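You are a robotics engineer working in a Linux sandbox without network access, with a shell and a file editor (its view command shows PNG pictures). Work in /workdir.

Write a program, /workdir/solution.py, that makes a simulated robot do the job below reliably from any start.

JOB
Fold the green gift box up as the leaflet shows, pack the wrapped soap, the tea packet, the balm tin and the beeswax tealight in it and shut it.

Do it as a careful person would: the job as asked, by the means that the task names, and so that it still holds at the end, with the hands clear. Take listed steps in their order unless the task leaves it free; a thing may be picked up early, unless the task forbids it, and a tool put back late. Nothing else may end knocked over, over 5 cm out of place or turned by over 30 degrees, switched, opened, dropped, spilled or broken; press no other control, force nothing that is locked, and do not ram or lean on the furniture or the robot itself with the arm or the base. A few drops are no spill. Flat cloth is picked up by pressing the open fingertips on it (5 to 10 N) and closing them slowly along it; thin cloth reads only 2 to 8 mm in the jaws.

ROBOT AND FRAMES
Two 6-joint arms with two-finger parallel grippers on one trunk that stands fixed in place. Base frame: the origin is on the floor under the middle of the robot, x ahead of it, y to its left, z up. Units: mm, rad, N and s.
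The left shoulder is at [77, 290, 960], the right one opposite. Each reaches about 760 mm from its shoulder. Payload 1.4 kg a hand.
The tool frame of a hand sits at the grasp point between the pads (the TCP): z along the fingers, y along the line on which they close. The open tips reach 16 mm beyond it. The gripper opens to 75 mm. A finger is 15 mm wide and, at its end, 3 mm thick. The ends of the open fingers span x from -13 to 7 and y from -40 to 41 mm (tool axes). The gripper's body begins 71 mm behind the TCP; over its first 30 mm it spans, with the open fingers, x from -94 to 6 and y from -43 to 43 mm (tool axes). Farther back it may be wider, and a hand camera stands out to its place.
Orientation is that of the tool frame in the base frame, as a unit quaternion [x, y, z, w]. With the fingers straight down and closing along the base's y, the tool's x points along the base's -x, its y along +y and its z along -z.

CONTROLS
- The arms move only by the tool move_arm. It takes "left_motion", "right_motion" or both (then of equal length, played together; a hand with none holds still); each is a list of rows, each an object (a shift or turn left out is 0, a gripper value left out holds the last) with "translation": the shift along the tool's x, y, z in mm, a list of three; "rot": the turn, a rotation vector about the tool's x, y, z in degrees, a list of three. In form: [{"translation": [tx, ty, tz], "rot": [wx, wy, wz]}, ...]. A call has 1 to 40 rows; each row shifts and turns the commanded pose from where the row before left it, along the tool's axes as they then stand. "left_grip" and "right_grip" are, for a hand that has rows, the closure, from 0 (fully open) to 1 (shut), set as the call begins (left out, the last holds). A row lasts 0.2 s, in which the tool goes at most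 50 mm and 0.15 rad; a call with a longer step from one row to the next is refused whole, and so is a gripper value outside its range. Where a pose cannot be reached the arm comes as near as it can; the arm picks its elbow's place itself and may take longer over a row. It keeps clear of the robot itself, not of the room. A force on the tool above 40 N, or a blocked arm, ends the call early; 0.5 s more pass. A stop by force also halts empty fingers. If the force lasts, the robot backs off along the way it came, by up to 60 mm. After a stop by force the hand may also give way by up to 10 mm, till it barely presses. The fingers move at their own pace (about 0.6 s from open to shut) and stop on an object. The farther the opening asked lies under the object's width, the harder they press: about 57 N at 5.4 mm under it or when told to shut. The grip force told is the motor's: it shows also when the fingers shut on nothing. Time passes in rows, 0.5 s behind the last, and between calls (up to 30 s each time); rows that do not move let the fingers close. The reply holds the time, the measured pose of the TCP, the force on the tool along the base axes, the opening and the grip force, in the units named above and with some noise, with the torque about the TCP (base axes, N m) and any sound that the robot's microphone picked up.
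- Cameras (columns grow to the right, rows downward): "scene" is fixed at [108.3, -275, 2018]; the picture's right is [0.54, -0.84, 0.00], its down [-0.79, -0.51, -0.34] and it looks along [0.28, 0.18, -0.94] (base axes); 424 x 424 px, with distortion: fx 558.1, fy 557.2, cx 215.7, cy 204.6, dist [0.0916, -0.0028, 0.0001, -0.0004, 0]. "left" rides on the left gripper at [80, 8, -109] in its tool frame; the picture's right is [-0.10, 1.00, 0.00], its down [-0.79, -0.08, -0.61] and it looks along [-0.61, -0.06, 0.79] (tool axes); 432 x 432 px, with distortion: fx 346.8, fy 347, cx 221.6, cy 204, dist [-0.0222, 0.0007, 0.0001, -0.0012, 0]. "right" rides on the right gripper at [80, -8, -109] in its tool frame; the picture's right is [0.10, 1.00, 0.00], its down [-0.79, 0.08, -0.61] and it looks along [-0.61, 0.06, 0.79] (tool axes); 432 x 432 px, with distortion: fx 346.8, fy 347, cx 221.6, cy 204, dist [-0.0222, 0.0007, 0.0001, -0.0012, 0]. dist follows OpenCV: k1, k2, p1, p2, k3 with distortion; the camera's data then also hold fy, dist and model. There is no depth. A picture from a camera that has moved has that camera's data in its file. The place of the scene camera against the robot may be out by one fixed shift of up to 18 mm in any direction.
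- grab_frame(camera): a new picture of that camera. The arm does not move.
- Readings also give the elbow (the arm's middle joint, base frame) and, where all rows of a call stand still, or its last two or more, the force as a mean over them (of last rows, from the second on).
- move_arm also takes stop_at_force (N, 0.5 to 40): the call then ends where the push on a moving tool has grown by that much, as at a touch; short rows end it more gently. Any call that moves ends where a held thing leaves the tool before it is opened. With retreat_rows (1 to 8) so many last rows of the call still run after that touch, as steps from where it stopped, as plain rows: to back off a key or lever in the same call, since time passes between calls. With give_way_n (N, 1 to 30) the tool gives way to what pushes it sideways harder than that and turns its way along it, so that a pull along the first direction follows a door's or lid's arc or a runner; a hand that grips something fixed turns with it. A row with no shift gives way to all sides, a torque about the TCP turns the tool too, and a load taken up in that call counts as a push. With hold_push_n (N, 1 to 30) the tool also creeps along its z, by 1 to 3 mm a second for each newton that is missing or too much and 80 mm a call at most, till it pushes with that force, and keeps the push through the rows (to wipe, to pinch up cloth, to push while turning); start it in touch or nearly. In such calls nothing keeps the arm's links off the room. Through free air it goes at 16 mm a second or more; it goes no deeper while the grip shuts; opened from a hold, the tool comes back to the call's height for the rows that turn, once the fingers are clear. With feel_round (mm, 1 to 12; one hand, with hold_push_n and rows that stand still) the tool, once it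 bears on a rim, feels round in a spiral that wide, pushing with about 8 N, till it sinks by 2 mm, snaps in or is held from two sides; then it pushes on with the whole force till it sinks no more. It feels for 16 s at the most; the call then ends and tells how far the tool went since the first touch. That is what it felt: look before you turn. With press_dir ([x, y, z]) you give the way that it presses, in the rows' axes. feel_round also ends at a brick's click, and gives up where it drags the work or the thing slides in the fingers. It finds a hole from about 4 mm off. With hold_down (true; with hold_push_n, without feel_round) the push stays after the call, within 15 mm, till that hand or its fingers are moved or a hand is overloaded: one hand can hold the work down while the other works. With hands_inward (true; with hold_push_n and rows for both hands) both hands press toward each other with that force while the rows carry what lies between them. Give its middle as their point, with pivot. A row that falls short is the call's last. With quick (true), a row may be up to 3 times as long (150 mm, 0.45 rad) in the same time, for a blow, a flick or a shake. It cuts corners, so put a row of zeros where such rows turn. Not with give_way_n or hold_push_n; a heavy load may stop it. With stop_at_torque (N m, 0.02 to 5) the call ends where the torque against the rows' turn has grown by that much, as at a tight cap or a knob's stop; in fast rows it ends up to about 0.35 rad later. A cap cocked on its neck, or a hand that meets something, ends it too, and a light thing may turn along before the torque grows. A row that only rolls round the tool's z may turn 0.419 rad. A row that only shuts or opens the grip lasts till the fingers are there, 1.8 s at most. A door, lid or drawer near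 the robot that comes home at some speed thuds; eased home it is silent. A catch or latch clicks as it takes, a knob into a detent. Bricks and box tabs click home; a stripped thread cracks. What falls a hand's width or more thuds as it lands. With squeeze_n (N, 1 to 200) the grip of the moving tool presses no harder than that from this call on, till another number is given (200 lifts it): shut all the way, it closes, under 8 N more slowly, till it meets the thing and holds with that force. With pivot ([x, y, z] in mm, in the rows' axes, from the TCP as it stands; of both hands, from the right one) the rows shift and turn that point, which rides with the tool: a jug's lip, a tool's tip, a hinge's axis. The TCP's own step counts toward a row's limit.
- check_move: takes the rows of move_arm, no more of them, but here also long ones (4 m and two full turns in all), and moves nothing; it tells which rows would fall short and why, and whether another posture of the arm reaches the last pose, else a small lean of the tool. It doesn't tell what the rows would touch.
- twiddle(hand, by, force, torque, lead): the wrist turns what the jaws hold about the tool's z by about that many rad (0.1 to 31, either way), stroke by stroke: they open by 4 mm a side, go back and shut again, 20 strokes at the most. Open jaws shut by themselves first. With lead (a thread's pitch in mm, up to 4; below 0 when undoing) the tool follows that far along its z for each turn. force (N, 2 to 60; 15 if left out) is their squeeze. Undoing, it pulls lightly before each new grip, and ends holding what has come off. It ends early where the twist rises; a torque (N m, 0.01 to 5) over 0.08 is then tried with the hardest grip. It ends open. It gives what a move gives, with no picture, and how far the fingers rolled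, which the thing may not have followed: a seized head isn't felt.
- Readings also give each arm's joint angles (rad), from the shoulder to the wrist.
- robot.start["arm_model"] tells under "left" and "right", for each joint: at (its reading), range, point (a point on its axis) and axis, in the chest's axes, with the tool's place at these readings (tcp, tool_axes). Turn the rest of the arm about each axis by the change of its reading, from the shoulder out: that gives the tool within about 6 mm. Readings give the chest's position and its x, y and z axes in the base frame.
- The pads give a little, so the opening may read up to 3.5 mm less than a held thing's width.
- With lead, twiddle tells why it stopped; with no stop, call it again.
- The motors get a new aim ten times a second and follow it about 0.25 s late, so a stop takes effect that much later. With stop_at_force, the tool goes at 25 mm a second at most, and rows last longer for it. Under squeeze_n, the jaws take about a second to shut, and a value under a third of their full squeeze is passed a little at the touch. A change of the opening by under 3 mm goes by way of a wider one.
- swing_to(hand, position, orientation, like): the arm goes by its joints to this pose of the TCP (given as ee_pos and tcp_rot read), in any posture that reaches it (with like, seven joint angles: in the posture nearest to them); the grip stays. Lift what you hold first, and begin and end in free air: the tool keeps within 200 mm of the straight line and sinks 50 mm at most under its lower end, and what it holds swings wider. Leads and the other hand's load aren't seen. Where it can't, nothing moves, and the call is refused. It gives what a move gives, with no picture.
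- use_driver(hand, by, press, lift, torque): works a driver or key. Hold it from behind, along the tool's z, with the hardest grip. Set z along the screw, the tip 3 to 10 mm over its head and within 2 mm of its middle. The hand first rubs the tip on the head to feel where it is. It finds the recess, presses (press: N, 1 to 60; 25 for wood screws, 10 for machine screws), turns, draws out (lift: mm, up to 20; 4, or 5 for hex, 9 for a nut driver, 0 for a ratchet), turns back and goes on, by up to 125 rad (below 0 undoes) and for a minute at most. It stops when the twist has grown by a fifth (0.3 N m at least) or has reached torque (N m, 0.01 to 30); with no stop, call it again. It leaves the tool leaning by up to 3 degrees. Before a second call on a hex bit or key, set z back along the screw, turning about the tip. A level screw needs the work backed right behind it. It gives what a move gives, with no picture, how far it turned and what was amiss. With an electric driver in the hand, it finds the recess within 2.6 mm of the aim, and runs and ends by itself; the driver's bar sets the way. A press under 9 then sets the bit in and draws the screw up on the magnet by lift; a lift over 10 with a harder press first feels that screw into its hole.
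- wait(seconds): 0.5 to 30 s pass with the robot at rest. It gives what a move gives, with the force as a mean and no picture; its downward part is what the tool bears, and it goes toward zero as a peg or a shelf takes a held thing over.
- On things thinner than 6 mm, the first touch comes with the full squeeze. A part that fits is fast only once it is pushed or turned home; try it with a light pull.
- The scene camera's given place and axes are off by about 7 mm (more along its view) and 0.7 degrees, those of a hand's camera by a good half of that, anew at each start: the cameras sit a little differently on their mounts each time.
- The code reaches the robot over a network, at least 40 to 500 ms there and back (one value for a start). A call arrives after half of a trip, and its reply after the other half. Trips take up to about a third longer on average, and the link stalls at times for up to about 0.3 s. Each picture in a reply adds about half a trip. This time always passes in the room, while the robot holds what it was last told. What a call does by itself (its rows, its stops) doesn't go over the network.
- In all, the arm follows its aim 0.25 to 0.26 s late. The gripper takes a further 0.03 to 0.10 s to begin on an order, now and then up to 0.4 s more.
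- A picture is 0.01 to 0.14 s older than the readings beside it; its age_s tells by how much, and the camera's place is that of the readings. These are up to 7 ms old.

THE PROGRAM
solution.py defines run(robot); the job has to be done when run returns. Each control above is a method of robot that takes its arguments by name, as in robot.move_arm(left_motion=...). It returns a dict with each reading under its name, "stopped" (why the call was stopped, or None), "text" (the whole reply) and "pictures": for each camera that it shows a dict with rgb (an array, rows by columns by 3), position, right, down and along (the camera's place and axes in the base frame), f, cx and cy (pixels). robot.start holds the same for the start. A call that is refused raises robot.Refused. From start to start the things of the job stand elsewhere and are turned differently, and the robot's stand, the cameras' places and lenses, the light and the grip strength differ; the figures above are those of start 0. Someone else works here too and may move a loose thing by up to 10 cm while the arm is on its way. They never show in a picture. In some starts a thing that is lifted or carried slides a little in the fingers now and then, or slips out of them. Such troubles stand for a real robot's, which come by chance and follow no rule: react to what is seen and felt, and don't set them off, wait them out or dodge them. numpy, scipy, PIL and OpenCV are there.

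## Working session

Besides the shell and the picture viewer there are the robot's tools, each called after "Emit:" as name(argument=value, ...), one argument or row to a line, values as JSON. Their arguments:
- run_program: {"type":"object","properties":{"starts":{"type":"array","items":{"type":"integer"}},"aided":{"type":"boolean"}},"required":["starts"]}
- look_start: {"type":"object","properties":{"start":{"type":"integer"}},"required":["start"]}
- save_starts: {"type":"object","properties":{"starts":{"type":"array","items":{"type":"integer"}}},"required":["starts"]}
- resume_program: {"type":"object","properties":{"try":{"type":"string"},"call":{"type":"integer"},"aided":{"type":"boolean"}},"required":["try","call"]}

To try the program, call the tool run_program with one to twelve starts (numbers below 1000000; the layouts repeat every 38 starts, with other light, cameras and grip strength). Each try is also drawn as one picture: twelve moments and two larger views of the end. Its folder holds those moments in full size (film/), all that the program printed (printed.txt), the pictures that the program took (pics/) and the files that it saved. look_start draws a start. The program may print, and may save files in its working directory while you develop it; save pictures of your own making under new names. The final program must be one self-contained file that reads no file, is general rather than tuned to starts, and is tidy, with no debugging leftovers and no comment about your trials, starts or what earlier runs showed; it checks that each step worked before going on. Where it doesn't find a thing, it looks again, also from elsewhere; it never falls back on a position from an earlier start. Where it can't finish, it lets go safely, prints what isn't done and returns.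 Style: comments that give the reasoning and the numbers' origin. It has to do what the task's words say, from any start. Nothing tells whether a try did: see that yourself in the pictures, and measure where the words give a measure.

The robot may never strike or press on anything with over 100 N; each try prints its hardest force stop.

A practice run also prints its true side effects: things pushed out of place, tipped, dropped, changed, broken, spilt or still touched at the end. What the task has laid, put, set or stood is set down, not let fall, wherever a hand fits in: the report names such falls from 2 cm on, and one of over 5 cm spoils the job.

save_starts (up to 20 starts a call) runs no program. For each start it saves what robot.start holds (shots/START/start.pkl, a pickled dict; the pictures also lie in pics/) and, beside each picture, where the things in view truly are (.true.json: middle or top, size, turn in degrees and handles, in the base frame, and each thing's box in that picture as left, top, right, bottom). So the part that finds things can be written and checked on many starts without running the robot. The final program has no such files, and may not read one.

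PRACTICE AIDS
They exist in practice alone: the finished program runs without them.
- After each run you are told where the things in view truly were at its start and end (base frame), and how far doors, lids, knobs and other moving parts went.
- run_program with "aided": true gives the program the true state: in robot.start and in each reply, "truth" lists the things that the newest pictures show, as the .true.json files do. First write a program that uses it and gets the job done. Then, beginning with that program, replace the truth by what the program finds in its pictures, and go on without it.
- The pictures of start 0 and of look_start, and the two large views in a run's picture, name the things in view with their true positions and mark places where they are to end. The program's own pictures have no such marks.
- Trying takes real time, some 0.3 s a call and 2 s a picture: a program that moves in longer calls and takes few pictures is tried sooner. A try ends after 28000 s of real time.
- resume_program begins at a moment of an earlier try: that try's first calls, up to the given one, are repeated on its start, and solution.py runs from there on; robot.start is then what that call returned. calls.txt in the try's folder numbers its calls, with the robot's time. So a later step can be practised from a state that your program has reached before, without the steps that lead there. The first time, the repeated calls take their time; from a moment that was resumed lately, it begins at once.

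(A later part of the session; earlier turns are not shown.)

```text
623 box 0.66 [319.   2.] 0 front 50 top 90 inner 14 side+ 86 side- 87 front ear+ 82 front ear- 78 | off [7. 1.] 0 top=26 inner=89 front ear-=86 wing-=0
626 box 0.67 [319.   3.] 0 front 51 top 92 inner 12 side+ 86 side- 87 front ear+ 80 front ear- 102 | off [7. 2.] 0 top=26 inner=89 front ear+=85 front ear-=86 back ear-=92 wing-=0
626 plan RollIn front -2 ('right', (-1, 0), ((0, 110, 3.0), 2))
649 box 0.63 [319.   1.] 0 front 51 top 92 inner 14 side+ 87 side- 87 front ear+ 92 front ear- 87 | off [ 7. -0.] 0 top=28 inner=89 front ear+=85 wing-=0
652 box 0.68 [319.   2.] 0 front 51 top 93 inner 11 side+ 86 side- 87 front ear+ 93 front ear- 76 | off [7. 1.] 0 top=28 inner=89 back=-1 front ear+=85 front ear-=86 wing-=0
655 box 0.62 [319.   3.] 0 front 50 top 93 inner 13 side+ 86 side- 87 front ear+ 99 front ear- 103 | off [7. 2.] 0 top=28 inner=89 front ear+=85 front ear-=86 back ear-=92 wing-=0
655 plan RollIn front -7 ('right', (-1, 25), ((0, 95, 3.0), 54))
675 box 0.52 [319.   0.] 0 front 105 top 12 inner 101 side+ 86 side- 87 front ear+ 97 front ear- 88 | off [ 7. -1.] 0 front=52 top=29 inner=89 front ear+=85 wing-=0
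678 box 0.62 [319.   1.] 0 front 52 top 94 inner 12 side+ 86 side- 87 front ear+ 118 front ear- 119 | off [7. 0.] 0 top=29 inner=89 front ear+=85 front ear-=86 wing-=0
681 box 0.68 [320.   2.] 0 front 51 top 94 inner 11 side+ 86 side- 87 front ear+ 82 front ear- 91 | off [8. 1.] 0 top=29 inner=89 front ear-=86 wing-=0
Not done: the front does not stay folded
682 end front 52 top 29 inner 89 lid 6 side+ 87 side- 88 front ear+ 85 front ear- 86 back ear+ 90 back ear- 92 cpu 226

start 4: the program ran to its end; ended at 1271 s after 586 calls; force stops 2, the hardest at 44 N; side effects: none; picture: runs/059_start4/film.png
truly, at the start (base frame, mm): green gift box middle [420.0, -109.0, 731.0], turned -10.0 degrees; wrapped soap middle [526.0, 245.0, 739.0], turned -168.0 degrees; tea packet middle [341.0, 269.0, 739.0], turned -74.0 degrees; balm tin middle [379.0, 371.0, 739.0], turned -146.0 degrees; beeswax tealight middle [451.0, 264.0, 738.0], turned 98.0 degrees; mould tube middle [352.0, 520.0, 772.0], turned -90.0 degrees; mould tube middle [437.0, 520.0, 772.0], turned -90.0 degrees; green gift box left back ear middle [326.0, 1.0, 731.0], turned to 0.0 degrees (shut 90.0, open 0.0); mould tube middle [352.0, 595.0, 772.0], turned -90.0 degrees; mould tube middle [437.0, 595.0, 772.0], turned -90.0 degrees; green gift box left side middle [310.0, -90.0, 731.0], turned to 0.0 degrees (shut 90.0, open 0.0); green gift box left lid wing middle [352.0, 90.0, 731.0], turned to 0.0 degrees (shut 90.0, open 0.0); green gift box back wall middle [436.0, -17.0, 731.0], turned to -0.0 degrees (shut 90.0, open 0.0); wick pin middle [582.0, 605.0, 800.0], turned -90.0 degrees; green gift box lid middle [451.0, 70.0, 731.0], turned to -0.0 degrees (shut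 90.0, open 0.0); green gift box left front ear middle [294.0, -184.0, 731.0], turned to -0.0 degrees (shut 90.0, open 0.0)
truly, at the end (base frame, mm): green gift box middle [396.0, -124.0, 732.0], turned 1.0 degrees; wrapped soap middle [526.0, 245.0, 739.0], turned -168.0 degrees; green gift box inside top [396.0, -122.0, 733.0], turned 1.0 degrees; tea packet middle [341.0, 269.0, 739.0], turned -74.0 degrees; balm tin middle [379.0, 371.0, 739.0], turned -146.0 degrees; beeswax tealight middle [451.0, 264.0, 738.0], turned 98.0 degrees; green gift box wall top middle [398.0, -224.0, 774.0], turned to 29.0 degrees (shut 90.0, open 0.0); green gift box inner wall middle [397.0, -200.0, 782.0], turned to 87.1 degrees (shut 90.0, open 0.0); green gift box left front ear middle [340.0, -192.0, 756.0], turned to 87.6 degrees (shut 90.0, open 0.0); green gift box front wall middle [398.0, -208.0, 751.0], turned to 52.3 degrees (shut 90.0, open 0.0); green gift box left side middle [310.0, -125.0, 756.0], turned to 90.3 degrees (shut 90.0, open 0.0); green gift box right front ear middle [455.0, -190.0, 756.0], turned to 87.1 degrees (shut 90.0, open 0.0); green gift box lid flap middle [393.0, 142.0, 732.0], turned to 0.3 degrees (shut 90.0, open 0.0); green gift box left back ear middle [337.0, -58.0, 756.0], turned to 88.0 degrees (shut 90.0, open 0.0); green gift box left lid wing middle [294.0, 60.0, 732.0], turned to 0.4 degrees (shut 90.0, open 0.0); green gift box right side middle [483.0, -123.0, 756.0], turned to 89.7 degrees (shut 90.0, open 0.0)
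truly, parts that move: green gift box left back ear turns from 90 (shut) to 0 (open) degrees: 0 at the start, -77.9 to 163.8 on the way, 88 at the end; green gift box left side turns from 90 (shut) to 0 (open) degrees: 0 at the start, 0 to 160.9 on the way, 90.3 at the end; green gift box left lid wing turns from 90 (shut) to 0 (open) degrees: 0 at the start, 0 to 0.4 on the way, 0.4 at the end; green gift box back wall turns from 90 (shut) to 0 (open) degrees: -0 at the start, -4.2 to 1.5 on the way, -0 at the end; green gift box lid turns from 90 (shut) to 0 (open) degrees: -0 at the start, -0.1 to 3.1 on the way, 0.2 at the end; green gift box left front ear turns from 90 (shut) to 0 (open) degrees: -0 at the start, -78 to 152 on the way, 87.6 at the end; green gift box inner wall turns from 90 (shut) to 0 (open) degrees: -0 at the start, -0.6 to 154.5 on the way, 87.1 at the end; green gift box wall top turns from 90 (shut) to 0 (open) degrees: -0 at the start, -0 to 56.9 on the way, 29 at the end
 398. -131.] 359 front 46 top 71 inner 46 side+ 88 side- 88 front ear+ 100 front ear- 76 | off [ 5. -2.] -0 front=52 top=29 inner=87 front ear+=86 front ear-=87
466 plan RollIn front 4 ('right', (-1, 15), ((0, 110, 3.0), 5))
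489 box 0.68 [ 398. -131.] 359 front 51 top 87 inner 22 side+ 89 side- 89 front ear+ 87 front ear- 97 | off [ 4. -3.] -0 top=30 inner=87 front ear-=87
492 box 0.66 [ 398. -130.] 359 front 51 top 75 inner 37 side+ 89 side- 89 front ear+ 87 front ear- 85 | off [ 4. -2.] -0 top=30 inner=87
495 box 0.66 [ 398. -130.] 359 front 51 top 89 inner 19 side+ 89 side- 89 front ear+ 96 front ear- 80 | off [ 4. -2.] -0 top=30 inner=87 front ear+=87 front ear-=87
495 plan RollIn front -2 ('right', (-1, 25), ((0, 110, 3.0), 2))
517 box 0.68 [ 399. -129.] 359 front 51 top 86 inner 26 side+ 89 side- 89 front ear+ 88 front ear- 93 | off [ 5. -2.] -1 top=31 inner=87 front ear-=87
520 box 0.65 [ 399. -129.] 359 front 51 top 78 inner 34 side+ 89 side- 89 front ear+ 102 front ear- 77 | off [ 5. -2.] -1 top=31 inner=87 front ear+=87 front ear-=87
523 box 0.71 [ 399. -129.] 359 front 51 top 92 inner 16 side+ 89 side- 89 front ear+ 101 front ear- 77 | off [ 5. -2.] -1 top=31 inner=87 front ear+=87 front ear-=87
523 plan RollIn front -1 ('right', (-1, 15), ((0, 110, 3.0), 2))
546 box 0.66 [ 399. -129.] 360 front 51 top 91 inner 19 side+ 89 side- 89 front ear+ 87 front ear- 100 | off [ 4. -3.] -0 top=30 inner=87 front ear-=87
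549 box 0.64 [ 400. -128.] 360 front 49 top 67 inner 49 side+ 89 side- 89 front ear+ 87 front ear- 77 | off [ 5. -2.] -0 front=52 top=30 inner=87 flap=0 front ear-=87
552 box 0.69 [ 400. -128.] 360 front 51 top 91 inner 18 side+ 89 side- 89 front ear+ 96 front ear- 81 | off [ 5. -2.] -0 top=30 inner=87 flap=0 front ear+=87 front ear-=87
552 plan RollIn front -7 ('right', (-1, 25), ((0, 110, 3.0), 54))
575 box 0.64 [ 401. -127.] 360 front 52 top 90 inner 17 side+ 89 side- 90 front ear+ 88 front ear- 93 | off [ 5. -3.] -1 top=29 inner=87 flap=0 front ear-=88
578 box 0.64 [ 402. -126.] 360 front 46 top 69 inner 48 side+ 90 side- 90 front ear+ 73 front ear- 72 | off [ 6. -2.] -1 front=52 top=29 inner=87 front ear+=87 front ear-=88
581 box 0.66 [ 401. -126.] 360 front 50 top 91 inner 17 side+ 89 side- 89 front ear+ 101 front ear- 94 | off [ 5. -2.] -1 top=29 inner=87 front ear+=87 front ear-=88
Not done: the front does not stay folded
582 end front 52 top 29 inner 87 side+ 90 side- 90 front ear+ 87 front ear- 88 back ear+ 90 back ear- 88 cpu 294

start 5: the program ran to its end; ended at 1468 s after 674 calls; force stops 2, the hardest at 42 N; side effects: none; picture: runs/059_start5/film.png
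truly, at the start (base frame, mm): green gift box middle [380.0, -82.0, 731.0], turned 14.0 degrees; wrapped soap middle [516.0, 149.0, 739.0], turned -24.0 degrees; green gift box inside top [379.0, -81.0, 733.0], turned 14.0 degrees; tea packet middle [337.0, 274.0, 739.0], turned -87.0 degrees; balm tin middle [456.0, 257.0, 739.0], turned -137.0 degrees; beeswax tealight middle [366.0, 406.0, 738.0], turned 63.0 degrees; green gift box left back ear middle [249.0, -19.0, 731.0], turned to 0.0 degrees (shut 90.0, open 0.0); green gift box left lid wing middle [237.0, 72.0, 731.0], turned to 0.0 degrees (shut 90.0, open 0.0); green gift box back wall middle [357.0, 8.0, 731.0], turned to -0.0 degrees (shut 90.0, open 0.0); green gift box left side middle [272.0, -110.0, 731.0], turned to -0.0 degrees (shut 90.0, open 0.0); green gift box lid middle [335.0, 94.0, 731.0], turned to -0.0 degrees (shut 90.0, open 0.0); green gift box lid flap middle [314.0, 176.0, 731.0], turned to 0.0 degrees (shut 90.0, open 0.0); green gift box right back ear middle [464.0, 35.0, 731.0], turned to 0.0 degrees (shut 90.0, open 0.0); green gift box left front ear middle [296.0, -202.0, 731.0], turned to -0.0 degrees (shut 90.0, open 0.0); green gift box right lid wing middle [431.0, 122.0, 731.0], turned to 0.0 degrees (shut 90.0, open 0.0); green gift box front wall middle [403.0, -173.0, 731.0], turned to -0.0 degrees (shut 90.0, open 0.0)
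truly, at the end (base frame, mm): green gift box middle [384.0, -116.0, 732.0], turned -3.0 degrees; wrapped soap middle [611.0, 398.0, 739.0], turned 0.0 degrees; green gift box inside top [384.0, -115.0, 733.0], turned -3.0 degrees; tea packet middle [502.0, 434.0, 739.0], turned -119.0 degrees; balm tin middle [604.0, 294.0, 739.0], turned -76.0 degrees; beeswax tealight middle [358.0, 434.0, 738.0], turned 87.0 degrees; green gift box wall top middle [378.0, -216.0, 774.0], turned to 30.3 degrees (shut 90.0, open 0.0); green gift box inner wall middle [379.0, -193.0, 783.0], turned to 83.5 degrees (shut 90.0, open 0.0); green gift box left front ear middle [322.0, -181.0, 757.0], turned to 85.9 degrees (shut 90.0, open 0.0); green gift box front wall middle [379.0, -200.0, 751.0], turned to 51.9 degrees (shut 90.0, open 0.0); green gift box right front ear middle [440.0, -188.0, 759.0], turned to 84.0 degrees (shut 90.0, open 0.0); green gift box left side middle [296.0, -111.0, 756.0], turned to 88.1 degrees (shut 90.0, open 0.0); green gift box lid flap middle [399.0, 149.0, 732.0], turned to 0.2 degrees (shut 90.0, open 0.0); green gift box right side middle [473.0, -122.0, 756.0], turned to 83.6 degrees (shut 90.0, open 0.0); green gift box left lid wing middle [294.0, 74.0, 732.0], turned to 0.4 degrees (shut 90.0, open 0.0); green gift box left back ear middle [328.0, -46.0, 757.0], turned to 87.3 degrees (shut 90.0, open 0.0)
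truly, parts that move: green gift box left back ear turns from 90 (shut) to 0 (open) degrees: 0 at the start, -55.8 to 162.2 on the way, 87.3 at the end; green gift box left lid wing turns from 90 (shut) to 0 (open) degrees: 0 at the start, 0 to 0.4 on the way, 0.4 at the end; green gift box back wall turns from 90 (shut) to 0 (open) degrees: -0 at the start, -4.9 to 3.7 on the way, -0 at the end; green gift box left side turns from 90 (shut) to 0 (open) degrees: -0 at the start, -0 to 154 on the way, 88.1 at the end; green gift box lid turns from 90 (shut) to 0 (open) degrees: -0 at the start, -0.1 to 5.2 on the way, 0 at the end; green gift box lid flap turns from 90 (shut) to 0 (open) degrees: 0 at the start, 0 to 0.5 on the way, 0.2 at the end; green gift box right back ear turns from 90 (shut) to 0 (open) degrees: 0 at the start, -13 to 164.4 on the way, 85.7 at the end; green gift box left front ear turns from 90 (shut) to 0 (open) degrees: -0 at the start, -52.4 to 150.4 on the way, 85.9 at the end
30.  730. ] 60
533 carry tealight 6 left 0 [369. 402.] -> [365. 430.] 0
535 gift tealight ['0.51+0.57'] [370.5 403.  730. ] 0
553 gift tealight ['0.54+0.55'] [360.5 431.5 730. ] 0
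553 carry balm tin 16 left 0 [461.5 252.5] -> [610. 290.] 0
555 gift balm tin ['0.54+0.72'] [460.5 249.5 730. ] 0
574 gift balm tin ['0.54+0.76'] [607.5 290.  730. ] 0
574 shift ((13.25), 'left', ((0, 225, 3.0), 23), ((45, 20, 3.0), 135)) to [340. 100. 730.] -30.0
586 box 0.62 [328. 106.] -29 front 44 inner 34 | off [ 1. -6.] -0 front=48 top=29 inner=82 front ear+=82 front ear-=85
586 plan RollIn front 6 ('right', (1, -25), ((0, 110, 3.0), 49))
612 box 0.66 [328. 108.] -30 front 51 top 91 inner 14 side+ 83 side- 87 front ear+ 105 front ear- 91 | off [ 1. -5.] -1 top=30 inner=84 front ear+=84 front ear-=86
615 box 0.66 [329. 108.] -30 front 50 top 62 inner 48 side+ 83 side- 87 front ear+ 83 front ear- 76 | off [ 2. -5.] -1 top=30 inner=84 front ear-=86
618 box 0.65 [330. 108.] -30 front 49 top 63 inner 49 side+ 83 side- 87 front ear+ 77 front ear- 73 | off [ 3. -5.] -1 front=52 top=30 inner=84 front ear+=84 front ear-=86
618 plan FoldEar front ear- -14 ('right', (-1, 0, -30), ((0, 220, 3.0), 7))
618 best place [ 400. -100.] 0 -5 value 55 of 133 116
618 shift ((14.0), 'left', ((0, 225, 3.0), 5), ((-45, 20, 3.0), 23)) to [ 400. -100.  730.] 3.552713678800501e-15
630 box 0.78 [ 383. -122.] -4 front 44 inner 53 | off [-1. -6.] -1 front=48 top=30 inner=82 front ear+=82 front ear-=85
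630 shift ((14.0), 'left', ((-45, 190, 3.0), 37), ((-45, -30, 3.0), 54)) to [ 400. -100.  730.] -8.881784197001252e-15
Trouble: the robot cut a move short
652 box 0.75 [ 383. -122.] -4  | off [-1. -6.] -1 front=48 top=30 inner=82 front ear+=82 front ear-=85
652 plan FoldEar front ear- -8 ('right', (-1, 0, -30), ((0, 170, 3.0), 23))
661 stopped stopped in row 2 (right hand): the force on the tool passed its limit at 42 N (the readings are from after the stop); th
Trouble: stopped in row 2 (right hand): the force on the tool passed its limit at 42 N (the readings are from after the stop)
666 box 0.80 [ 384. -122.] -4 inner 62 side- 87 front ear- 94 | off [-0. -6.] -1 front=52 top=30 inner=84 front ear+=84 front ear-=86
669 box 0.78 [ 384. -122.] -4 top 51 inner 67 side- 87 front ear- 91 | off [ 0. -6.] -1 front=52 top=30 inner=84 front ear+=84 front ear-=86
Not done: the front does not stay folded
670 end front 52 top 30 inner 84 side+ 84 side- 88 front ear+ 84 front ear- 86 back ear+ 86 back ear- 87 cpu 233

start 7: the program ran to its end; ended at 2078 s after 846 calls; force stops 0; side effects: none; picture: runs/059_start7/film.png
truly, at the start (base frame, mm): green gift box middle [515.0, -223.0, 731.0], turned 29.0 degrees; wrapped soap middle [446.0, 348.0, 739.0], turned 72.0 degrees; green gift box inside top [514.0, -221.0, 733.0], turned 29.0 degrees; tea packet middle [561.0, 81.0, 739.0], turned -144.0 degrees; balm tin middle [425.0, 141.0, 739.0], turned -47.0 degrees; beeswax tealight middle [519.0, 248.0, 738.0], turned 114.0 degrees; green gift box left lid wing middle [338.0, -108.0, 731.0], turned to 0.0 degrees (shut 90.0, open 0.0); green gift box lid flap middle [387.0, 11.0, 731.0], turned to 0.0 degrees (shut 90.0, open 0.0); green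 gift box lid middle [427.0, -63.0, 731.0], turned to -0.0 degrees (shut 90.0, open 0.0); green gift box left back ear middle [373.0, -194.0, 731.0], turned to 0.0 degrees (shut 90.0, open 0.0); mould tube middle [452.0, 495.0, 772.0], turned -90.0 degrees; mould tube middle [452.0, 420.0, 772.0], turned -90.0 degrees; green gift box back wall middle [470.0, -141.0, 731.0], turned to -0.0 degrees (shut 90.0, open 0.0); green gift box right lid wing middle [514.0, -12.0, 731.0], turned to 0.0 degrees (shut 90.0, open 0.0); green gift box left side middle [417.0, -276.0, 731.0], turned to 0.0 degrees (shut 90.0, open 0.0); mould tube middle [537.0, 495.0, 772.0], turned -90.0 degrees
truly, at the end (base frame, mm): green gift box middle [397.0, -73.0, 732.0], turned -4.0 degrees; wrapped soap middle [446.0, 350.0, 739.0], turned 71.0 degrees; green gift box inside top [397.0, -72.0, 733.0], turned -4.0 degrees; green gift box wall top middle [392.0, -139.0, 781.0], turned to 89.8 degrees (shut 90.0, open 0.0); green gift box left front ear middle [335.0, -135.0, 756.0], turned to 89.6 degrees (shut 90.0, open 0.0); green gift box lid flap middle [418.0, 190.0, 740.0], turned to 25.0 degrees (shut 90.0, open 0.0); green gift box front wall middle [392.0, -142.0, 756.0], turned to 89.4 degrees (shut 90.0, open 0.0); green gift box left lid wing middle [332.0, 118.0, 750.0], turned to 95.0 degrees (shut 90.0, open 0.0); green gift box inner wall middle [392.0, -135.0, 756.0], turned to 89.3 degrees (shut 90.0, open 0.0); green gift box right front ear middle [449.0, -144.0, 756.0], turned to 89.6 degrees (shut 90.0, open 0.0); green gift box left side middle [311.0, -67.0, 756.0], turned to 89.2 degrees (shut 90.0, open 0.0); green gift box lid middle [411.0, 108.0, 732.0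], turned to 0.2 degrees (shut 90.0, open 0.0); green gift box right lid wing middle [491.0, 105.0, 750.0], turned to 96.4 degrees (shut 90.0, open 0.0); green gift box right side middle [484.0, -80.0, 756.0], turned to 89.2 degrees (shut 90.0, open 0.0); green gift box left back ear middle [343.0, -3.0, 756.0], turned to 90.0 degrees (shut 90.0, open 0.0); green gift box back wall middle [405.0, 20.0, 732.0], turned to -0.0 degrees (shut 90.0, open 0.0)
truly, parts that move: green gift box left lid wing turns from 90 (shut) to 0 (open) degrees: 0 at the start, 0 to 169.3 on the way, 95 at the end; green gift box lid flap turns from 90 (shut) to 0 (open) degrees: 0 at the start, 0 to 54.3 on the way, 25 at the end; green gift box lid turns from 90 (shut) to 0 (open) degrees: -0 at the start, -0.2 to 0.8 on the way, 0.2 at the end; green gift box left back ear turns from 90 (shut) to 0 (open) degrees: 0 at the start, -45.8 to 160.6 on the way, 90 at the end; green gift box back wall turns from 90 (shut) to 0 (open) degrees: -0 at the start, -1 to 4.3 on the way, -0 at the end; green gift box right lid wing turns from 90 (shut) to 0 (open) degrees: 0 at the start, 0 to 172 on the way, 96.4 at the end; green gift box left side turns from 90 (shut) to 0 (open) degrees: 0 at the start, 0 to 152.8 on the way, 89.2 at the end; green gift box left front ear turns from 90 (shut) to 0 (open) degrees: -0 at the start, -51.7 to 150.5 on the way, 89.6 at the end
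5, 1, -15, -3), ((-32, 225, 3.0), 64))
687 box 0.62 [ 520. -116.] 26 top 54 wing+ 96 | off [8. 1.] 0 top=84 inner=96 front ear+=90 front ear-=90
687 plan Lever wing- -29 ('left', (-15, -1, 15), None)
687 best place [ 403. -250.] -30 6 value 19 of 186 76
687 shift ((13.5), 'right', (0, 1, -15), None) to [ 403. -250.  730.] -29.999999999999996
703 box 0.60 [ 406. -254.] -31  | off [ 9. -1.] 0 top=84 inner=95 front ear+=90 front ear-=90
703 plan Lever wing- 6 ('right', (0, 1, -15), None)
724 box 0.66 [ 404. -252.] -31 top 46 wing- 26 | off [ 8. -0.] 0 top=84 inner=95 front ear+=90 front ear-=90
724 plan Overfold wing- 4 ('left', (-15, 1, 30, -3), ((32, 165, 3.0), 205))
744 box 0.68 [ 404. -252.] -30 top 39 wing- 95 | off [9. 0.] 1 top=84 inner=95 front ear+=90 front ear-=90
744 plan Lever flap -7 ('left', (-35, 1, -25), None)
774 box 0.61 [ 411. -234.] -31 front 77 flap 25 front ear+ 82 | off [ 8. -1.] -0 front=89 top=84 inner=95 front ear+=90 front ear-=90
774 plan RollIn front -14 ('right', (-1, 15), ((0, 95, 3.0), 179))
774 best place [ 403. -100.] 0 0 value 21 of 188 128
774 shift ((13.25), 'left', ((0, 150, 3.0), 176), ((45, -30, 3.0), 26)) to [ 403. -100.  730.] 0.0
786 box 0.65 [407. -86.] -4 front 85 | off [9. 1.] 0 front=89 top=84 inner=95 front ear+=90 front ear-=90
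786 plan RollIn front 0 ('right', (-1, 15), ((0, 110, 3.0), 57))
810 box 0.64 [406. -78.] -4 front 89 top 20 inner 100 side+ 89 side- 89 front ear+ 90 front ear- 87 | off [9. 1.] -0 top=87 inner=92
813 box 0.70 [406. -78.] -4 front 87 top 24 inner 103 side+ 89 side- 89 front ear+ 100 front ear- 86 | off [9. 1.] -0 top=87 inner=92 front ear+=90 front ear-=90
816 box 0.58 [406. -77.] -4 front 87 top 75 inner 41 side+ 89 side- 88 front ear+ 86 front ear- 86 | off [9. 2.] -0 top=87 inner=92 front ear+=90 front ear-=90
816 plan RollIn front -7 ('right', (-1, 15), ((0, 110, 3.0), 5))
839 box 0.63 [406. -73.] -4 front 88 top 25 inner 101 side+ 89 side- 89 front ear+ 90 front ear- 89 | off [9. 0.] -0 top=90 inner=89
842 box 0.60 [406. -72.] -4 front 81 top 85 inner 39 side+ 89 side- 89 front ear+ 93 front ear- 95 | off [9. 1.] -0 front=89 top=90 inner=89 front ear-=90
845 box 0.58 [406. -72.] -4 front 88 top 88 inner 24 side+ 89 side- 88 front ear+ 85 front ear- 84 | off [9. 1.] -0 inner=89 front ear+=90 front ear-=90
Not done: the front does not stay folded
846 end front 89 top 90 inner 89 flap 25 side+ 89 side- 89 front ear+ 90 front ear- 90 back ear+ 87 back ear- 90 wing+ 96 wing- 95 cpu 293

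start 11: the program ran to its end; ended at 1477 s after 669 calls; force stops 0; side effects: sampler front is still touched; sampler roll is still touched; sampler inner is still touched; sampler lid is still touched; sampler flap is still touched; picture: runs/059_start11/film.png
truly, at the start (base frame, mm): green gift box middle [459.0, -260.0, 731.0], turned 163.0 degrees; wrapped soap middle [594.0, -7.0, 739.0], turned -37.0 degrees; green gift box inside top [459.0, -262.0, 733.0], turned 163.0 degrees; tea packet middle [495.0, 124.0, 739.0], turned 27.0 degrees; balm tin middle [410.0, 72.0, 739.0], turned -4.0 degrees; beeswax tealight middle [359.0, -2.0, 738.0], turned 4.0 degrees; mould tube middle [402.0, 395.0, 772.0], turned -90.0 degrees; green gift box right side middle [353.0, -228.0, 731.0], turned to 0.0 degrees (shut 90.0, open 0.0); green gift box right front ear middle [381.0, -137.0, 731.0], turned to -0.0 degrees (shut 90.0, open 0.0); mould tube middle [487.0, 395.0, 772.0], turned -90.0 degrees; mould tube middle [402.0, 320.0, 772.0], turned -90.0 degrees; green gift box right back ear middle [326.0, -317.0, 731.0], turned to 0.0 degrees (shut 90.0, open 0.0); pouring pan middle [372.0, 600.0, 737.0], turned -90.0 degrees; green gift box front wall middle [487.0, -171.0, 731.0], turned to -0.0 degrees (shut 90.0, open 0.0); mould tube middle [487.0, 320.0, 772.0], turned -90.0 degrees; wick bar middle [452.0, 600.0, 736.0], turned -90.0 degrees
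truly, at the end (base frame, mm): green gift box middle [272.0, 398.0, 961.0], turned 139.0 degrees; wrapped soap middle [644.0, 116.0, 739.0], turned -68.0 degrees; green gift box inside top [271.0, 396.0, 961.0], turned 139.0 degrees; tea packet middle [513.0, 234.0, 739.0], turned 1.0 degrees; balm tin middle [628.0, -497.0, 739.0], turned -4.0 degrees; beeswax tealight middle [622.0, 200.0, 738.0], turned 104.0 degrees; green gift box inner wall middle [328.0, 379.0, 990.0], turned to 138.4 degrees (shut 90.0, open 0.0); green gift box wall top middle [342.0, 365.0, 1000.0], turned to 13.5 degrees (shut 90.0, open 0.0); green gift box front wall middle [339.0, 390.0, 990.0], turned to 90.5 degrees (shut 90.0, open 0.0); green gift box right front ear middle [317.0, 407.0, 1040.0], turned to 90.0 degrees (shut 90.0, open 0.0); green gift box right side middle [245.0, 401.0, 1047.0], turned to 89.8 degrees (shut 90.0, open 0.0); green gift box left side middle [305.0, 348.0, 893.0], turned to 89.6 degrees (shut 90.0, open 0.0); green gift box right back ear middle [193.0, 378.0, 1004.0], turned to 88.7 degrees (shut 90.0, open 0.0); green gift box lid middle [185.0, 385.0, 931.0], turned to 158.4 degrees (shut 90.0, open 0.0); green gift box left back ear middle [217.0, 329.0, 871.0], turned to 9.0 degrees (shut 90.0, open 0.0); green gift box left lid wing middle [217.0, 354.0, 841.0], turned to -3.3 degrees (shut 90.0, open 0.0)
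truly, parts that move: green gift box right side turns from 90 (shut) to 0 (open) degrees: 0 at the start, 0 to 154.3 on the way, 89.8 at the end; green gift box right front ear turns from 90 (shut) to 0 (open) degrees: -0 at the start, -53.7 to 147.7 on the way, 90 at the end; green gift box right back ear turns from 90 (shut) to 0 (open) degrees: 0 at the start, -53.7 to 166.8 on the way, 88.7 at the end; green gift box front wall turns from 90 (shut) to 0 (open) degrees: -0 at the start, -2.8 to 90.7 on the way, 90.5 at the end; green gift box right lid wing turns from 90 (shut) to 0 (open) degrees: 0 at the start, 0 to 0.7 on the way, 0.6 at the end; green gift box lid flap turns from 90 (shut) to 0 (open) degrees: 0 at the start, 0 to 0.7 on the way, 0.6 at the end; green gift box lid turns from 90 (shut) to 0 (open) degrees: -0 at the start, -5.5 to 158.4 on the way, 158.4 at the end; green gift box back wall turns from 90 (shut) to 0 (open) degrees: -0 at the start, -139.8 to 55 on the way, -136.1 at the end
front ear+=90
634 box 0.02 [212. 166.] 133 front 83 top 90 inner 98 side+ 43 side- 36 front ear+ 90 front ear- 83 | off [-123.   -2.] 66 front=90 top=61 inner=119 back=54 lid=-4 side+=90 side-=90 front ear-=90
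637 box 0.02 [368.  12.] 182 front 55 top 23 inner -2 side+ -5 side- 29 front ear+ 53 front ear- 77 | off [  88. -120.] 47 front=90 top=61 inner=119 back=-38 lid=-4 side+=90 side-=90 front ear+=90 front ear-=90
Trouble: the box does not look as it should
640 box 0.00 [363.  14.] 181 front 71 top 3 inner -5 side+ 75 side- 71 front ear+ 30 front ear- 90 | off [ 56. -11.] 13 front=90 top=61 inner=118 back=-19 lid=-4 side+=90 side-=90 front ear+=90
643 box 0.02 [211. 167.] 132 front 83 top 82 inner -1 side+ 63 side- 10 front ear+ 90 front ear- 81 | off [-125.   -2.] 65 front=90 top=61 inner=118 back=55 lid=-4 side+=90 side-=90 front ear-=90
646 box 0.02 [369.  12.] 182 front 19 top 40 inner -1 side+ 56 side- 17 front ear+ -43 front ear- 76 | off [  89. -121.] 48 front=90 top=61 inner=119 back=-37 side+=90 side-=90 front ear+=90 front ear-=90
Trouble: the box does not look as it should
649 box 0.00 [361.  16.] 181 front 71 top 3 inner -1 side+ 75 side- 87 front ear+ 33 front ear- 90 | off [54. -9.] 13 front=90 top=61 inner=118 back=-19 lid=-4 side+=90 front ear+=90
652 box 0.02 [213. 166.] 132 front 83 top 90 inner 98 side+ 63 side- 29 front ear+ 90 front ear- 82 | off [-123.   -3.] 65 front=90 top=61 inner=118 back=55 lid=-4 side+=90 side-=90 front ear-=90
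655 box 0.03 [370.  12.] 181 front 53 top 22 inner 1 side+ 54 side- 15 front ear+ -13 front ear- 52 | off [  91. -121.] 47 front=90 top=61 inner=118 back=-38 side+=90 side-=90 front ear+=90 front ear-=90
Trouble: the box does not look as it should
658 box 0.02 [250.  42.] 160 front 91 top -5 inner -1 side+ 95 side- 50 front ear+ 90 front ear- 83 | off [-65.  18.] -12 top=61 inner=119 back=-19 lid=-3 side+=90 side-=90 front ear-=90 back ear-=-14
661 box 0.01 [211. 166.] 132 front 83 top 90 inner 98 side+ 63 side- 27 front ear+ 90 front ear- 83 | off [-127.   -4.] 66 front=90 top=60 inner=119 back=-16 lid=-3 side+=90 side-=90 front ear-=90 back ear-=9
662 stopped stopped in row 21 (left hand): the arm was blocked; the commanded pose is now the measured one
Trouble: stopped in row 21 (left hand): the arm was blocked
Not done: stopped in row 21 (left hand): the arm was blocked
663 end front 90 top 14 inner 138 back -136 lid 158 side+ 90 side- 90 front ear+ 90 front ear- 90 back ear+ 89 back ear- 9 cpu 410

start 16: the program ran to its end; ended at 1745 s after 769 calls; force stops 0; side effects: none; picture: runs/059_start16/film.png
truly, at the start (base frame, mm): green gift box middle [467.0, -330.0, 731.0], turned -4.0 degrees; wrapped soap middle [488.0, 204.0, 739.0], turned 128.0 degrees; green gift box inside top [467.0, -328.0, 733.0], turned -4.0 degrees; tea packet middle [392.0, 214.0, 739.0], turned -22.0 degrees; balm tin middle [546.0, 13.0, 739.0], turned -135.0 degrees; beeswax tealight middle [354.0, 0.0, 738.0], turned -128.0 degrees; green gift box left back ear middle [362.0, -230.0, 731.0], turned to 0.0 degrees (shut 90.0, open 0.0); green gift box left side middle [356.0, -323.0, 731.0], turned to 0.0 degrees (shut 90.0, open 0.0); green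 gift box left lid wing middle [379.0, -139.0, 731.0], turned to 0.0 degrees (shut 90.0, open 0.0); green gift box back wall middle [473.0, -236.0, 731.0], turned to -0.0 degrees (shut 90.0, open 0.0); green gift box left front ear middle [350.0, -418.0, 731.0], turned to -0.0 degrees (shut 90.0, open 0.0); green gift box lid middle [479.0, -148.0, 731.0], turned to -0.0 degrees (shut 90.0, open 0.0); green gift box lid flap middle [484.0, -64.0, 731.0], turned to 0.0 degrees (shut 90.0, open 0.0); green gift box front wall middle [461.0, -424.0, 731.0], turned to -0.0 degrees (shut 90.0, open 0.0); green gift box wall top middle [459.0, -451.0, 731.0], turned to -0.0 degrees (shut 90.0, open 0.0); green gift box inner wall middle [458.0, -479.0, 731.0], turned to -0.0 degrees (shut 90.0, open 0.0)
truly, at the end (base frame, mm): green gift box middle [404.0, -138.0, 731.0], turned -14.0 degrees; wrapped soap middle [447.0, 291.0, 739.0], turned 1.0 degrees; green gift box inside top [404.0, -137.0, 733.0], turned -14.0 degrees; tea packet middle [392.0, 214.0, 739.0], turned -22.0 degrees; balm tin middle [622.0, 255.0, 739.0], turned -35.0 degrees; beeswax tealight middle [552.0, 290.0, 738.0], turned 12.0 degrees; mould tube middle [402.0, 370.0, 772.0], turned -90.0 degrees; green gift box wall top middle [388.0, -203.0, 780.0], turned to 94.8 degrees (shut 90.0, open 0.0); mould tube middle [402.0, 445.0, 772.0], turned -90.0 degrees; green gift box front wall middle [387.0, -206.0, 756.0], turned to 89.4 degrees (shut 90.0, open 0.0); green gift box inner wall middle [389.0, -199.0, 756.0], turned to 84.3 degrees (shut 90.0, open 0.0); mould tube middle [487.0, 370.0, 772.0], turned -90.0 degrees; green gift box left side middle [320.0, -118.0, 756.0], turned to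 89.8 degrees (shut 90.0, open 0.0); mould tube middle [487.0, 445.0, 772.0], turned -90.0 degrees; green gift box right side middle [488.0, -159.0, 756.0], turned to 89.8 degrees (shut 90.0, open 0.0); green gift box lid flap middle [448.0, 42.0, 878.0], turned to 58.7 degrees (shut 90.0, open 0.0)
truly, parts that move: green gift box left back ear turns from 90 (shut) to 0 (open) degrees: 0 at the start, -70.3 to 161.8 on the way, 87.7 at the end; green gift box left side turns from 90 (shut) to 0 (open) degrees: 0 at the start, 0 to 158.7 on the way, 89.8 at the end; green gift box left lid wing turns from 90 (shut) to 0 (open) degrees: 0 at the start, 0 to 164.9 on the way, 92 at the end; green gift box back wall turns from 90 (shut) to 0 (open) degrees: -0 at the start, -1.6 to 90.7 on the way, 42 at the end; green gift box left front ear turns from 90 (shut) to 0 (open) degrees: -0 at the start, -70.3 to 152 on the way, 89.6 at the end; green gift box lid turns from 90 (shut) to 0 (open) degrees: -0 at the start, -0.1 to 20.2 on the way, 5.8 at the end; green gift box lid flap turns from 90 (shut) to 0 (open) degrees: 0 at the start, 0 to 118 on the way, 58.7 at the end; green gift box front wall turns from 90 (shut) to 0 (open) degrees: -0 at the start, -1.7 to 90.7 on the way, 89.4 at the end
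.] -15 6 value 29 of 210 107
629 shift ((13.5), 'right', (0, 1, -15), None) to [ 407. -150.  730.] -15.0
644 box 0.58 [ 405. -147.] -15 top 57 | off [-0. -2.] -1 top=95 inner=85 front ear+=90 front ear-=90
644 plan Lever wing- 6 ('right', (-15, 1, -15), None)
663 box 0.74 [ 403. -147.] -15 wing- 26 | off [ 1. -2.] -1 front=90 top=95 inner=85 front ear+=90
663 plan Overfold wing- 4 ('left', (0, 1, 30, -3), ((32, 165, 3.0), 135))
684 box 0.69 [ 403. -147.] -15 top 53 wing- 91 | off [ 1. -2.] -1 front=90 top=95 inner=85 front ear+=90 front ear-=90
684 plan Lever flap 4 ('left', (0, 1, -15), None)
715 box 0.57 [ 406. -140.] -14 flap 54 | off [ 2. -2.] -0 front=90 top=95 inner=84 flap=58 front ear+=90 front ear-=90
715 plan StandBack back -6 ('left', (1, -15), ((-20, -20, 3.0), 78))
735 box 0.77 [ 404. -139.] -14 front 89 back 40 lid 9 | off [ 0. -1.] -0 top=95 inner=84 front ear+=90 front ear-=90
735 pack tea packet 11
735 carry tea packet 11 right 0 [389. 211.] -> [ 387.  -101.8] -14
737 gift tea packet ['0.28+0.01'] None None
740 gift tea packet ['0.42+0.42', '0.38+0.08', '0.19+-0.01'] [394. 211. 730.] 157
740 pack tea packet 11
740 carry tea packet 11 right 0 [394. 211.] -> [ 385.8 -106.7] -14
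742 gift tea packet ['0.29+0.01', '0.18+-0.06'] None None
745 gift tea packet ['0.42+0.43', '0.35+0.05', '0.17+-0.01'] [394. 211. 730.] 158
745 pack tea packet 11
745 carry tea packet 11 right 0 [394. 211.] -> [ 385.8 -106.7] -14
747 gift tea packet ['0.31+0.00', '0.24+0.04'] None None
750 gift tea packet ['0.41+0.42', '0.35+0.04', '0.18+-0.02'] [394. 211. 730.] 158
750 pack tea packet 11
750 carry tea packet 11 right 0 [394. 211.] -> [ 385.8 -106.7] -14
752 gift tea packet ['0.30+-0.00', '0.17+-0.04'] None None
755 gift tea packet ['0.42+0.42', '0.35+0.05', '0.19+-0.01'] [394. 211. 730.] 158
755 pack tea packet 11
755 carry tea packet 11 right 0 [394. 211.] -> [ 385.8 -106.7] -14
757 gift tea packet ['0.30+-0.01', '0.18+-0.03'] None None
760 gift tea packet ['0.42+0.42', '0.36+0.05', '0.17+-0.01'] [395. 211. 730.] 158
760 pack tea packet 11
760 carry tea packet 11 right 0 [395. 211.] -> [ 385.8 -106.7] -14
762 gift tea packet ['0.31+-0.00', '0.25+0.04'] None None
765 gift tea packet ['0.42+0.43', '0.36+0.06', '0.18+-0.02'] [394. 211. 730.] 158
765 pack tea packet 11
Not done: the tea packet does not get into the box
766 end front 89 top 95 inner 84 back 42 lid 6 flap 59 side+ 90 side- 90 front ear+ 90 front ear- 90 back ear+ 91 back ear- 88 wing+ 94 wing- 92 cpu 287

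start 30: the program ran to its end; ended at 1626 s after 724 calls; force stops 1, the hardest at 40 N; side effects: none; picture: runs/059_start30/film.png
truly, at the start (base frame, mm): green gift box middle [461.0, -73.0, 731.0], turned -14.0 degrees; wrapped soap middle [544.0, 277.0, 739.0], turned -166.0 degrees; green gift box inside top [461.0, -71.0, 733.0], turned -14.0 degrees; tea packet middle [379.0, 274.0, 739.0], turned -30.0 degrees; balm tin middle [352.0, 152.0, 739.0], turned 116.0 degrees; beeswax tealight middle [454.0, 390.0, 738.0], turned 155.0 degrees; green gift box left side middle [353.0, -46.0, 731.0], turned to 0.0 degrees (shut 90.0, open 0.0); green gift box left front ear middle [330.0, -138.0, 731.0], turned to -0.0 degrees (shut 90.0, open 0.0); green gift box left back ear middle [376.0, 45.0, 731.0], turned to 0.0 degrees (shut 90.0, open 0.0); green gift box front wall middle [438.0, -164.0, 731.0], turned to -0.0 degrees (shut 90.0, open 0.0); green gift box wall top middle [431.0, -191.0, 731.0], turned to -0.0 degrees (shut 90.0, open 0.0); green gift box left lid wing middle [409.0, 131.0, 731.0], turned to 0.0 degrees (shut 90.0, open 0.0); green gift box inner wall middle [424.0, -217.0, 731.0], turned to -0.0 degrees (shut 90.0, open 0.0); green gift box back wall middle [484.0, 18.0, 731.0], turned to -0.0 degrees (shut 90.0, open 0.0); green gift box lid flap middle [527.0, 185.0, 731.0], turned to 0.0 degrees (shut 90.0, open 0.0); green gift box lid middle [506.0, 104.0, 731.0], turned to -0.0 degrees (shut 90.0, open 0.0)
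truly, at the end (base frame, mm): green gift box middle [403.0, -135.0, 732.0], turned 29.0 degrees; wrapped soap middle [544.0, 277.0, 739.0], turned -166.0 degrees; green gift box inside top [402.0, -133.0, 733.0], turned 29.0 degrees; tea packet middle [379.0, 274.0, 739.0], turned -30.0 degrees; balm tin middle [345.0, 405.0, 739.0], turned 156.0 degrees; beeswax tealight middle [454.0, 390.0, 738.0], turned 155.0 degrees; green gift box left front ear middle [385.0, -222.0, 757.0], turned to 85.8 degrees (shut 90.0, open 0.0); green gift box left side middle [326.0, -177.0, 756.0], turned to 88.0 degrees (shut 90.0, open 0.0); green gift box inner wall middle [440.0, -202.0, 781.0], turned to 87.5 degrees (shut 90.0, open 0.0); green gift box wall top middle [451.0, -222.0, 774.0], turned to 29.6 degrees (shut 90.0, open 0.0); mould tube middle [402.0, 520.0, 772.0], turned -90.0 degrees; green gift box front wall middle [443.0, -209.0, 751.0], turned to 52.1 degrees (shut 90.0, open 0.0); green gift box left back ear middle [319.0, -107.0, 757.0], turned to 90.9 degrees (shut 90.0, open 0.0); green gift box lid flap middle [275.0, 98.0, 732.0], turned to 0.5 degrees (shut 90.0, open 0.0); mould tube middle [487.0, 520.0, 772.0], turned -90.0 degrees; green gift box right front ear middle [487.0, -166.0, 758.0], turned to 84.9 degrees (shut 90.0, open 0.0)
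truly, parts that move: green gift box left side turns from 90 (shut) to 0 (open) degrees: 0 at the start, 0 to 158.7 on the way, 88 at the end; green gift box left front ear turns from 90 (shut) to 0 (open) degrees: -0 at the start, -71 to 149.7 on the way, 85.8 at the end; green gift box left back ear turns from 90 (shut) to 0 (open) degrees: 0 at the start, -70.9 to 162.7 on the way, 90.9 at the end; green gift box front wall turns from 90 (shut) to 0 (open) degrees: -0 at the start, -0.2 to 90.7 on the way, 52.1 at the end; green gift box wall top turns from 90 (shut) to 0 (open) degrees: -0 at the start, -0.3 to 57.4 on the way, 29.6 at the end; green gift box left lid wing turns from 90 (shut) to 0 (open) degrees: 0 at the start, 0 to 0.5 on the way, 0.3 at the end; green gift box inner wall turns from 90 (shut) to 0 (open) degrees: -0 at the start, -0.1 to 154.5 on the way, 87.5 at the end; green gift box back wall turns from 90 (shut) to 0 (open) degrees: -0 at the start, -3.8 to 5.5 on the way, -0 at the end
nt ear+=85 front ear-=86
616 plan FoldEar front ear- -5 ('right', (-1, 0, 25), ((0, 170, 3.0), 3))
625 stopped stopped in row 1 (right hand): the force on the tool passed its limit at 40 N (the readings are from after the stop); th
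Trouble: stopped in row 1 (right hand): the force on the tool passed its limit at 40 N (the readings are from after the stop)
630 box 0.67 [ 401. -134.] 389 inner 42 side- 89 front ear- 81 | off [-2.  3.] 1 front=52 top=29 inner=88 front ear+=85 front ear-=87
633 box 0.73 [ 401. -134.] 389 front 47 top 65 inner 52 side- 89 front ear- 81 | off [-2.  3.] 1 front=52 top=29 inner=88 front ear+=85 front ear-=87 wing-=0
636 box 0.77 [ 401. -134.] 389 front 47 top 55 inner 62 side- 88 front ear+ 86 front ear- 75 | off [-2.  3.] 1 front=52 top=29 inner=88 front ear-=87
636 plan RollIn front -2 ('right', (-1, 25), ((0, 110, 3.0), 57))
659 box 0.72 [ 401. -132.] 389 front 51 top 88 inner 20 side+ 86 side- 88 front ear+ 95 front ear- 87 | off [-2.  3.] 0 top=29 inner=88 front ear+=85
662 box 0.72 [ 401. -132.] 389 front 51 top 87 inner 22 side+ 87 side- 88 front ear+ 86 front ear- 70 | off [-2.  3.] 0 top=29 inner=88 front ear-=86
665 box 0.70 [ 401. -133.] 389 front 52 top 81 inner 26 side+ 87 side- 88 front ear+ 82 front ear- 87 | off [-2.  2.] 0 top=29 inner=88 front ear+=85
665 plan RollIn front -0 ('right', (-1, 15), ((0, 95, 3.0), 54))
688 box 0.73 [ 401. -132.] 389 front 51 top 91 inner 18 side+ 86 side- 87 front ear+ 95 front ear- 86 | off [-2.  3.] 0 top=30 inner=87 front ear+=85
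691 box 0.71 [ 401. -132.] 389 front 51 top 88 inner 21 side+ 87 side- 87 front ear+ 90 front ear- 69 | off [-2.  3.] 0 top=30 inner=87 front ear+=85 front ear-=86
694 box 0.68 [ 401. -132.] 389 front 51 top 70 inner 40 side+ 87 side- 88 front ear+ 76 front ear- 86 | off [-2.  3.] 0 top=30 inner=87 front ear+=85
694 plan RollIn front -1 ('right', (-1, 15), ((0, 95, 3.0), 54))
717 box 0.72 [ 401. -131.] 389 front 51 top 90 inner 18 side+ 86 side- 87 front ear+ 94 front ear- 85 | off [-2.  4.] 0 top=30 inner=88 front ear+=85
720 box 0.70 [ 401. -131.] 389 front 50 top 88 inner 21 side+ 87 side- 87 front ear+ 88 front ear- 68 | off [-2.  4.] 0 top=30 inner=88 front ear-=86
723 box 0.69 [ 401. -132.] 389 front 52 top 76 inner 34 side+ 87 side- 87 front ear+ 87 front ear- 86 | off [-2.  3.] 0 top=30 inner=88
Not done: the front does not stay folded
724 end front 52 top 30 inner 88 side+ 87 side- 88 front ear+ 85 front ear- 86 back ear+ 88 back ear- 91 cpu 334
```

```bash
cd /workdir; awk '{print $2}' /tmp/mem.log | sort -n | tail -1; for s in 0 1 2 3 4 5 7 11 16 30; do echo "== $s"; f=runs/059_start$s/lines.txt; awk '/plan Lever top/{p=1} p&&/rock [34][0-9]/{printf "%s;", $3" op "$5" "$(NF-2)"+"$NF} /plan Lever side|plan Overfold side/{if(p){print ""; exit}}' $f; awk '/plan Overfold top/{p=1; l=$0} p&&/push|edge/{print} /plan Overfold front|plan RollIn/{if(p){print l; exit}}' $f | cut -c1-110 | tail -6; done
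```

```text
2545
== 0
36 op 29.5 0+-0;36 op 74.2 1+-0;36 op 48.5 7+-1;36 op 74.0 7+-1;36 op 54.5 35+13;36 op 74.0 12+1;42 op 49.4 37+17;42 op 74.1 14+1;
== 1
36 op 55.0 32+15;36 op 73.8 10+0;42 op 47.6 30+29;42 op 73.9 10+9;
383   push 65 [ 1.3 10.8  4.3] | top 43
385   push 100 [2.5 3.9 1.1] | top 76
386   push 130 [-0.2  0.6 -2.2] | top 111
392   push 155 [-2.   0.3 -0.8] | top 140
375 plan Overfold top 8 ('right', (0, -1, 30, -20), ((0, 95, 3.0), 57))
== 2
36 op 53.7 5+7;36 op 73.8 5+7;42 op 42.6 16+44;42 op 74.4 2+17;
521   push 65 [-5.8  4.9 -4.7] | top 21
523   push 100 [-5.2 -0.3 -4.2] | top 23
525   push 130 [-3.1  1.5 -4.2] | top 21
531   push 155 [0.7 5.  1.7] | top 9
514 plan Overfold top 9 ('right', (0, -1, 15, -20), ((0, 140, 3.0), 27))
== 3
36 op 44.6 1+5;36 op 73.9 1+5;36 op 53.7 12+41;36 op 74.1 3+16;42 op 44.1 8+59;42 op 74.1 2+27;
440   push 65 [-0.7  8.1  3.4] | top 13
441   push 100 [-0.5  2.9 -2.4] | top 14
443   push 130 [-2.1  0.9 -4.3] | top 11
447   push 155 [-0.5 -0.7 -1. ] | top 10
433 plan Overfold top 10 ('right', (0, -1, 15, -20), ((0, 95, 3.0), 45))
== 4
36 op 39.6 1+-1;36 op 73.8 1+-1;36 op 51.8 3+10;36 op 74.1 3+10;42 op 43.9 14+44;42 op 74.4 1+17;
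351   push 65 [-1.7  4.  -0.6] | top 18
352   push 100 [-1.9  0.7  0.1] | top 18
354   push 130 [-2.5 -1.1 -7. ] | top 17
360   push 155 [-2.3  1.4 -0.9] | top 6
343 plan Overfold top 11 ('right', (0, -1, 15, -10), ((0, 140, 3.0), 37))
== 5
36 op 45.0 4+7;36 op 73.8 4+7;
290   push 65 [-3.7 -4.  -0.2] | top 24
291   push 100 [-2.6  0.9 -1.6] | top 25
293   push 130 [-3.6  1.2 -5.6] | top 23
299   push 155 [-5.2  1.9 -4.7] | top 10
282 plan Overfold top 9 ('right', (0, -1, 15, -20), ((0, 95, 3.0), 5))
== 7
36 op 38.4 6+-1;36 op 74.2 6+-1;36 op 42.1 5+-0;36 op 74.6 5+-0;36 op 50.5 28+12;36 op 74.3 8+-0;42 op 47.9 29+20;42 op 73.8 8+4;
452   push 65 [2.2 4.7 5.6] | top 48
454   push 100 [2.3 4.7 2.5] | top 87
455   push 130 [ 0.6 -0.4 -3.2] | top 120
461   push 155 [-2.6  0.2 -1.2] | top 148
444 plan Overfold top 9 ('right', (0, -1, 15, -20), ((0, 95, 3.0), 45))
== 11
36 op 49.1 7+-0;36 op 73.9 7+-0;36 op 52.8 22+6;36 op 73.9 11+1;42 op 43.0 30+30;42 op 74.0 6+9;
527   push 65 [-3.8  0.2  1.7] | top 35
529   push 100 [-3.1  4.1  0.7] | top 78
530   push 130 [ 0.5 -0.5 -2.8] | top 108
536   push 155 [ 1.5 -2.5 -0.6] | top 135
518 plan Overfold top 9 ('left', (0, 1, -15, -3), ((0, 140, 3.0), 46))
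== 16
36 op 0.0 1+-0;36 op 74.3 1+-0;36 op 52.0 30+13;36 op 74.0 8+1;42 op 48.0 30+24;42 op 74.1 10+6;
388   push 65 [-3.5 -0.6 -0.6] | top 37
390   push 100 [-2.7  4.  -2.1] | top 86
392   push 130 [-3.3  2.2 -3.5] | top 118
398   push 155 [-3.2  2.  -0.7] | top 143
380 plan Overfold top 9 ('right', (0, -1, 15, -10), ((0, 95, 3.0), 45))
== 30
36 op 29.8 2+6;36 op 73.6 2+6;36 op 47.2 13+39;36 op 74.3 3+14;
359   push 65 [-1.9 -0.6 -0.6] | top 18
360   push 100 [-1.6  2.1 -2.5] | top 18
362   push 130 [-2.3  3.3 -4. ] | top 15
368   push 155 [-7.2  3.2 -2.7] | top 5
351 plan Overfold top 11 ('right', (0, -1, 15, -10), ((0, 140, 3.0), 51))
```

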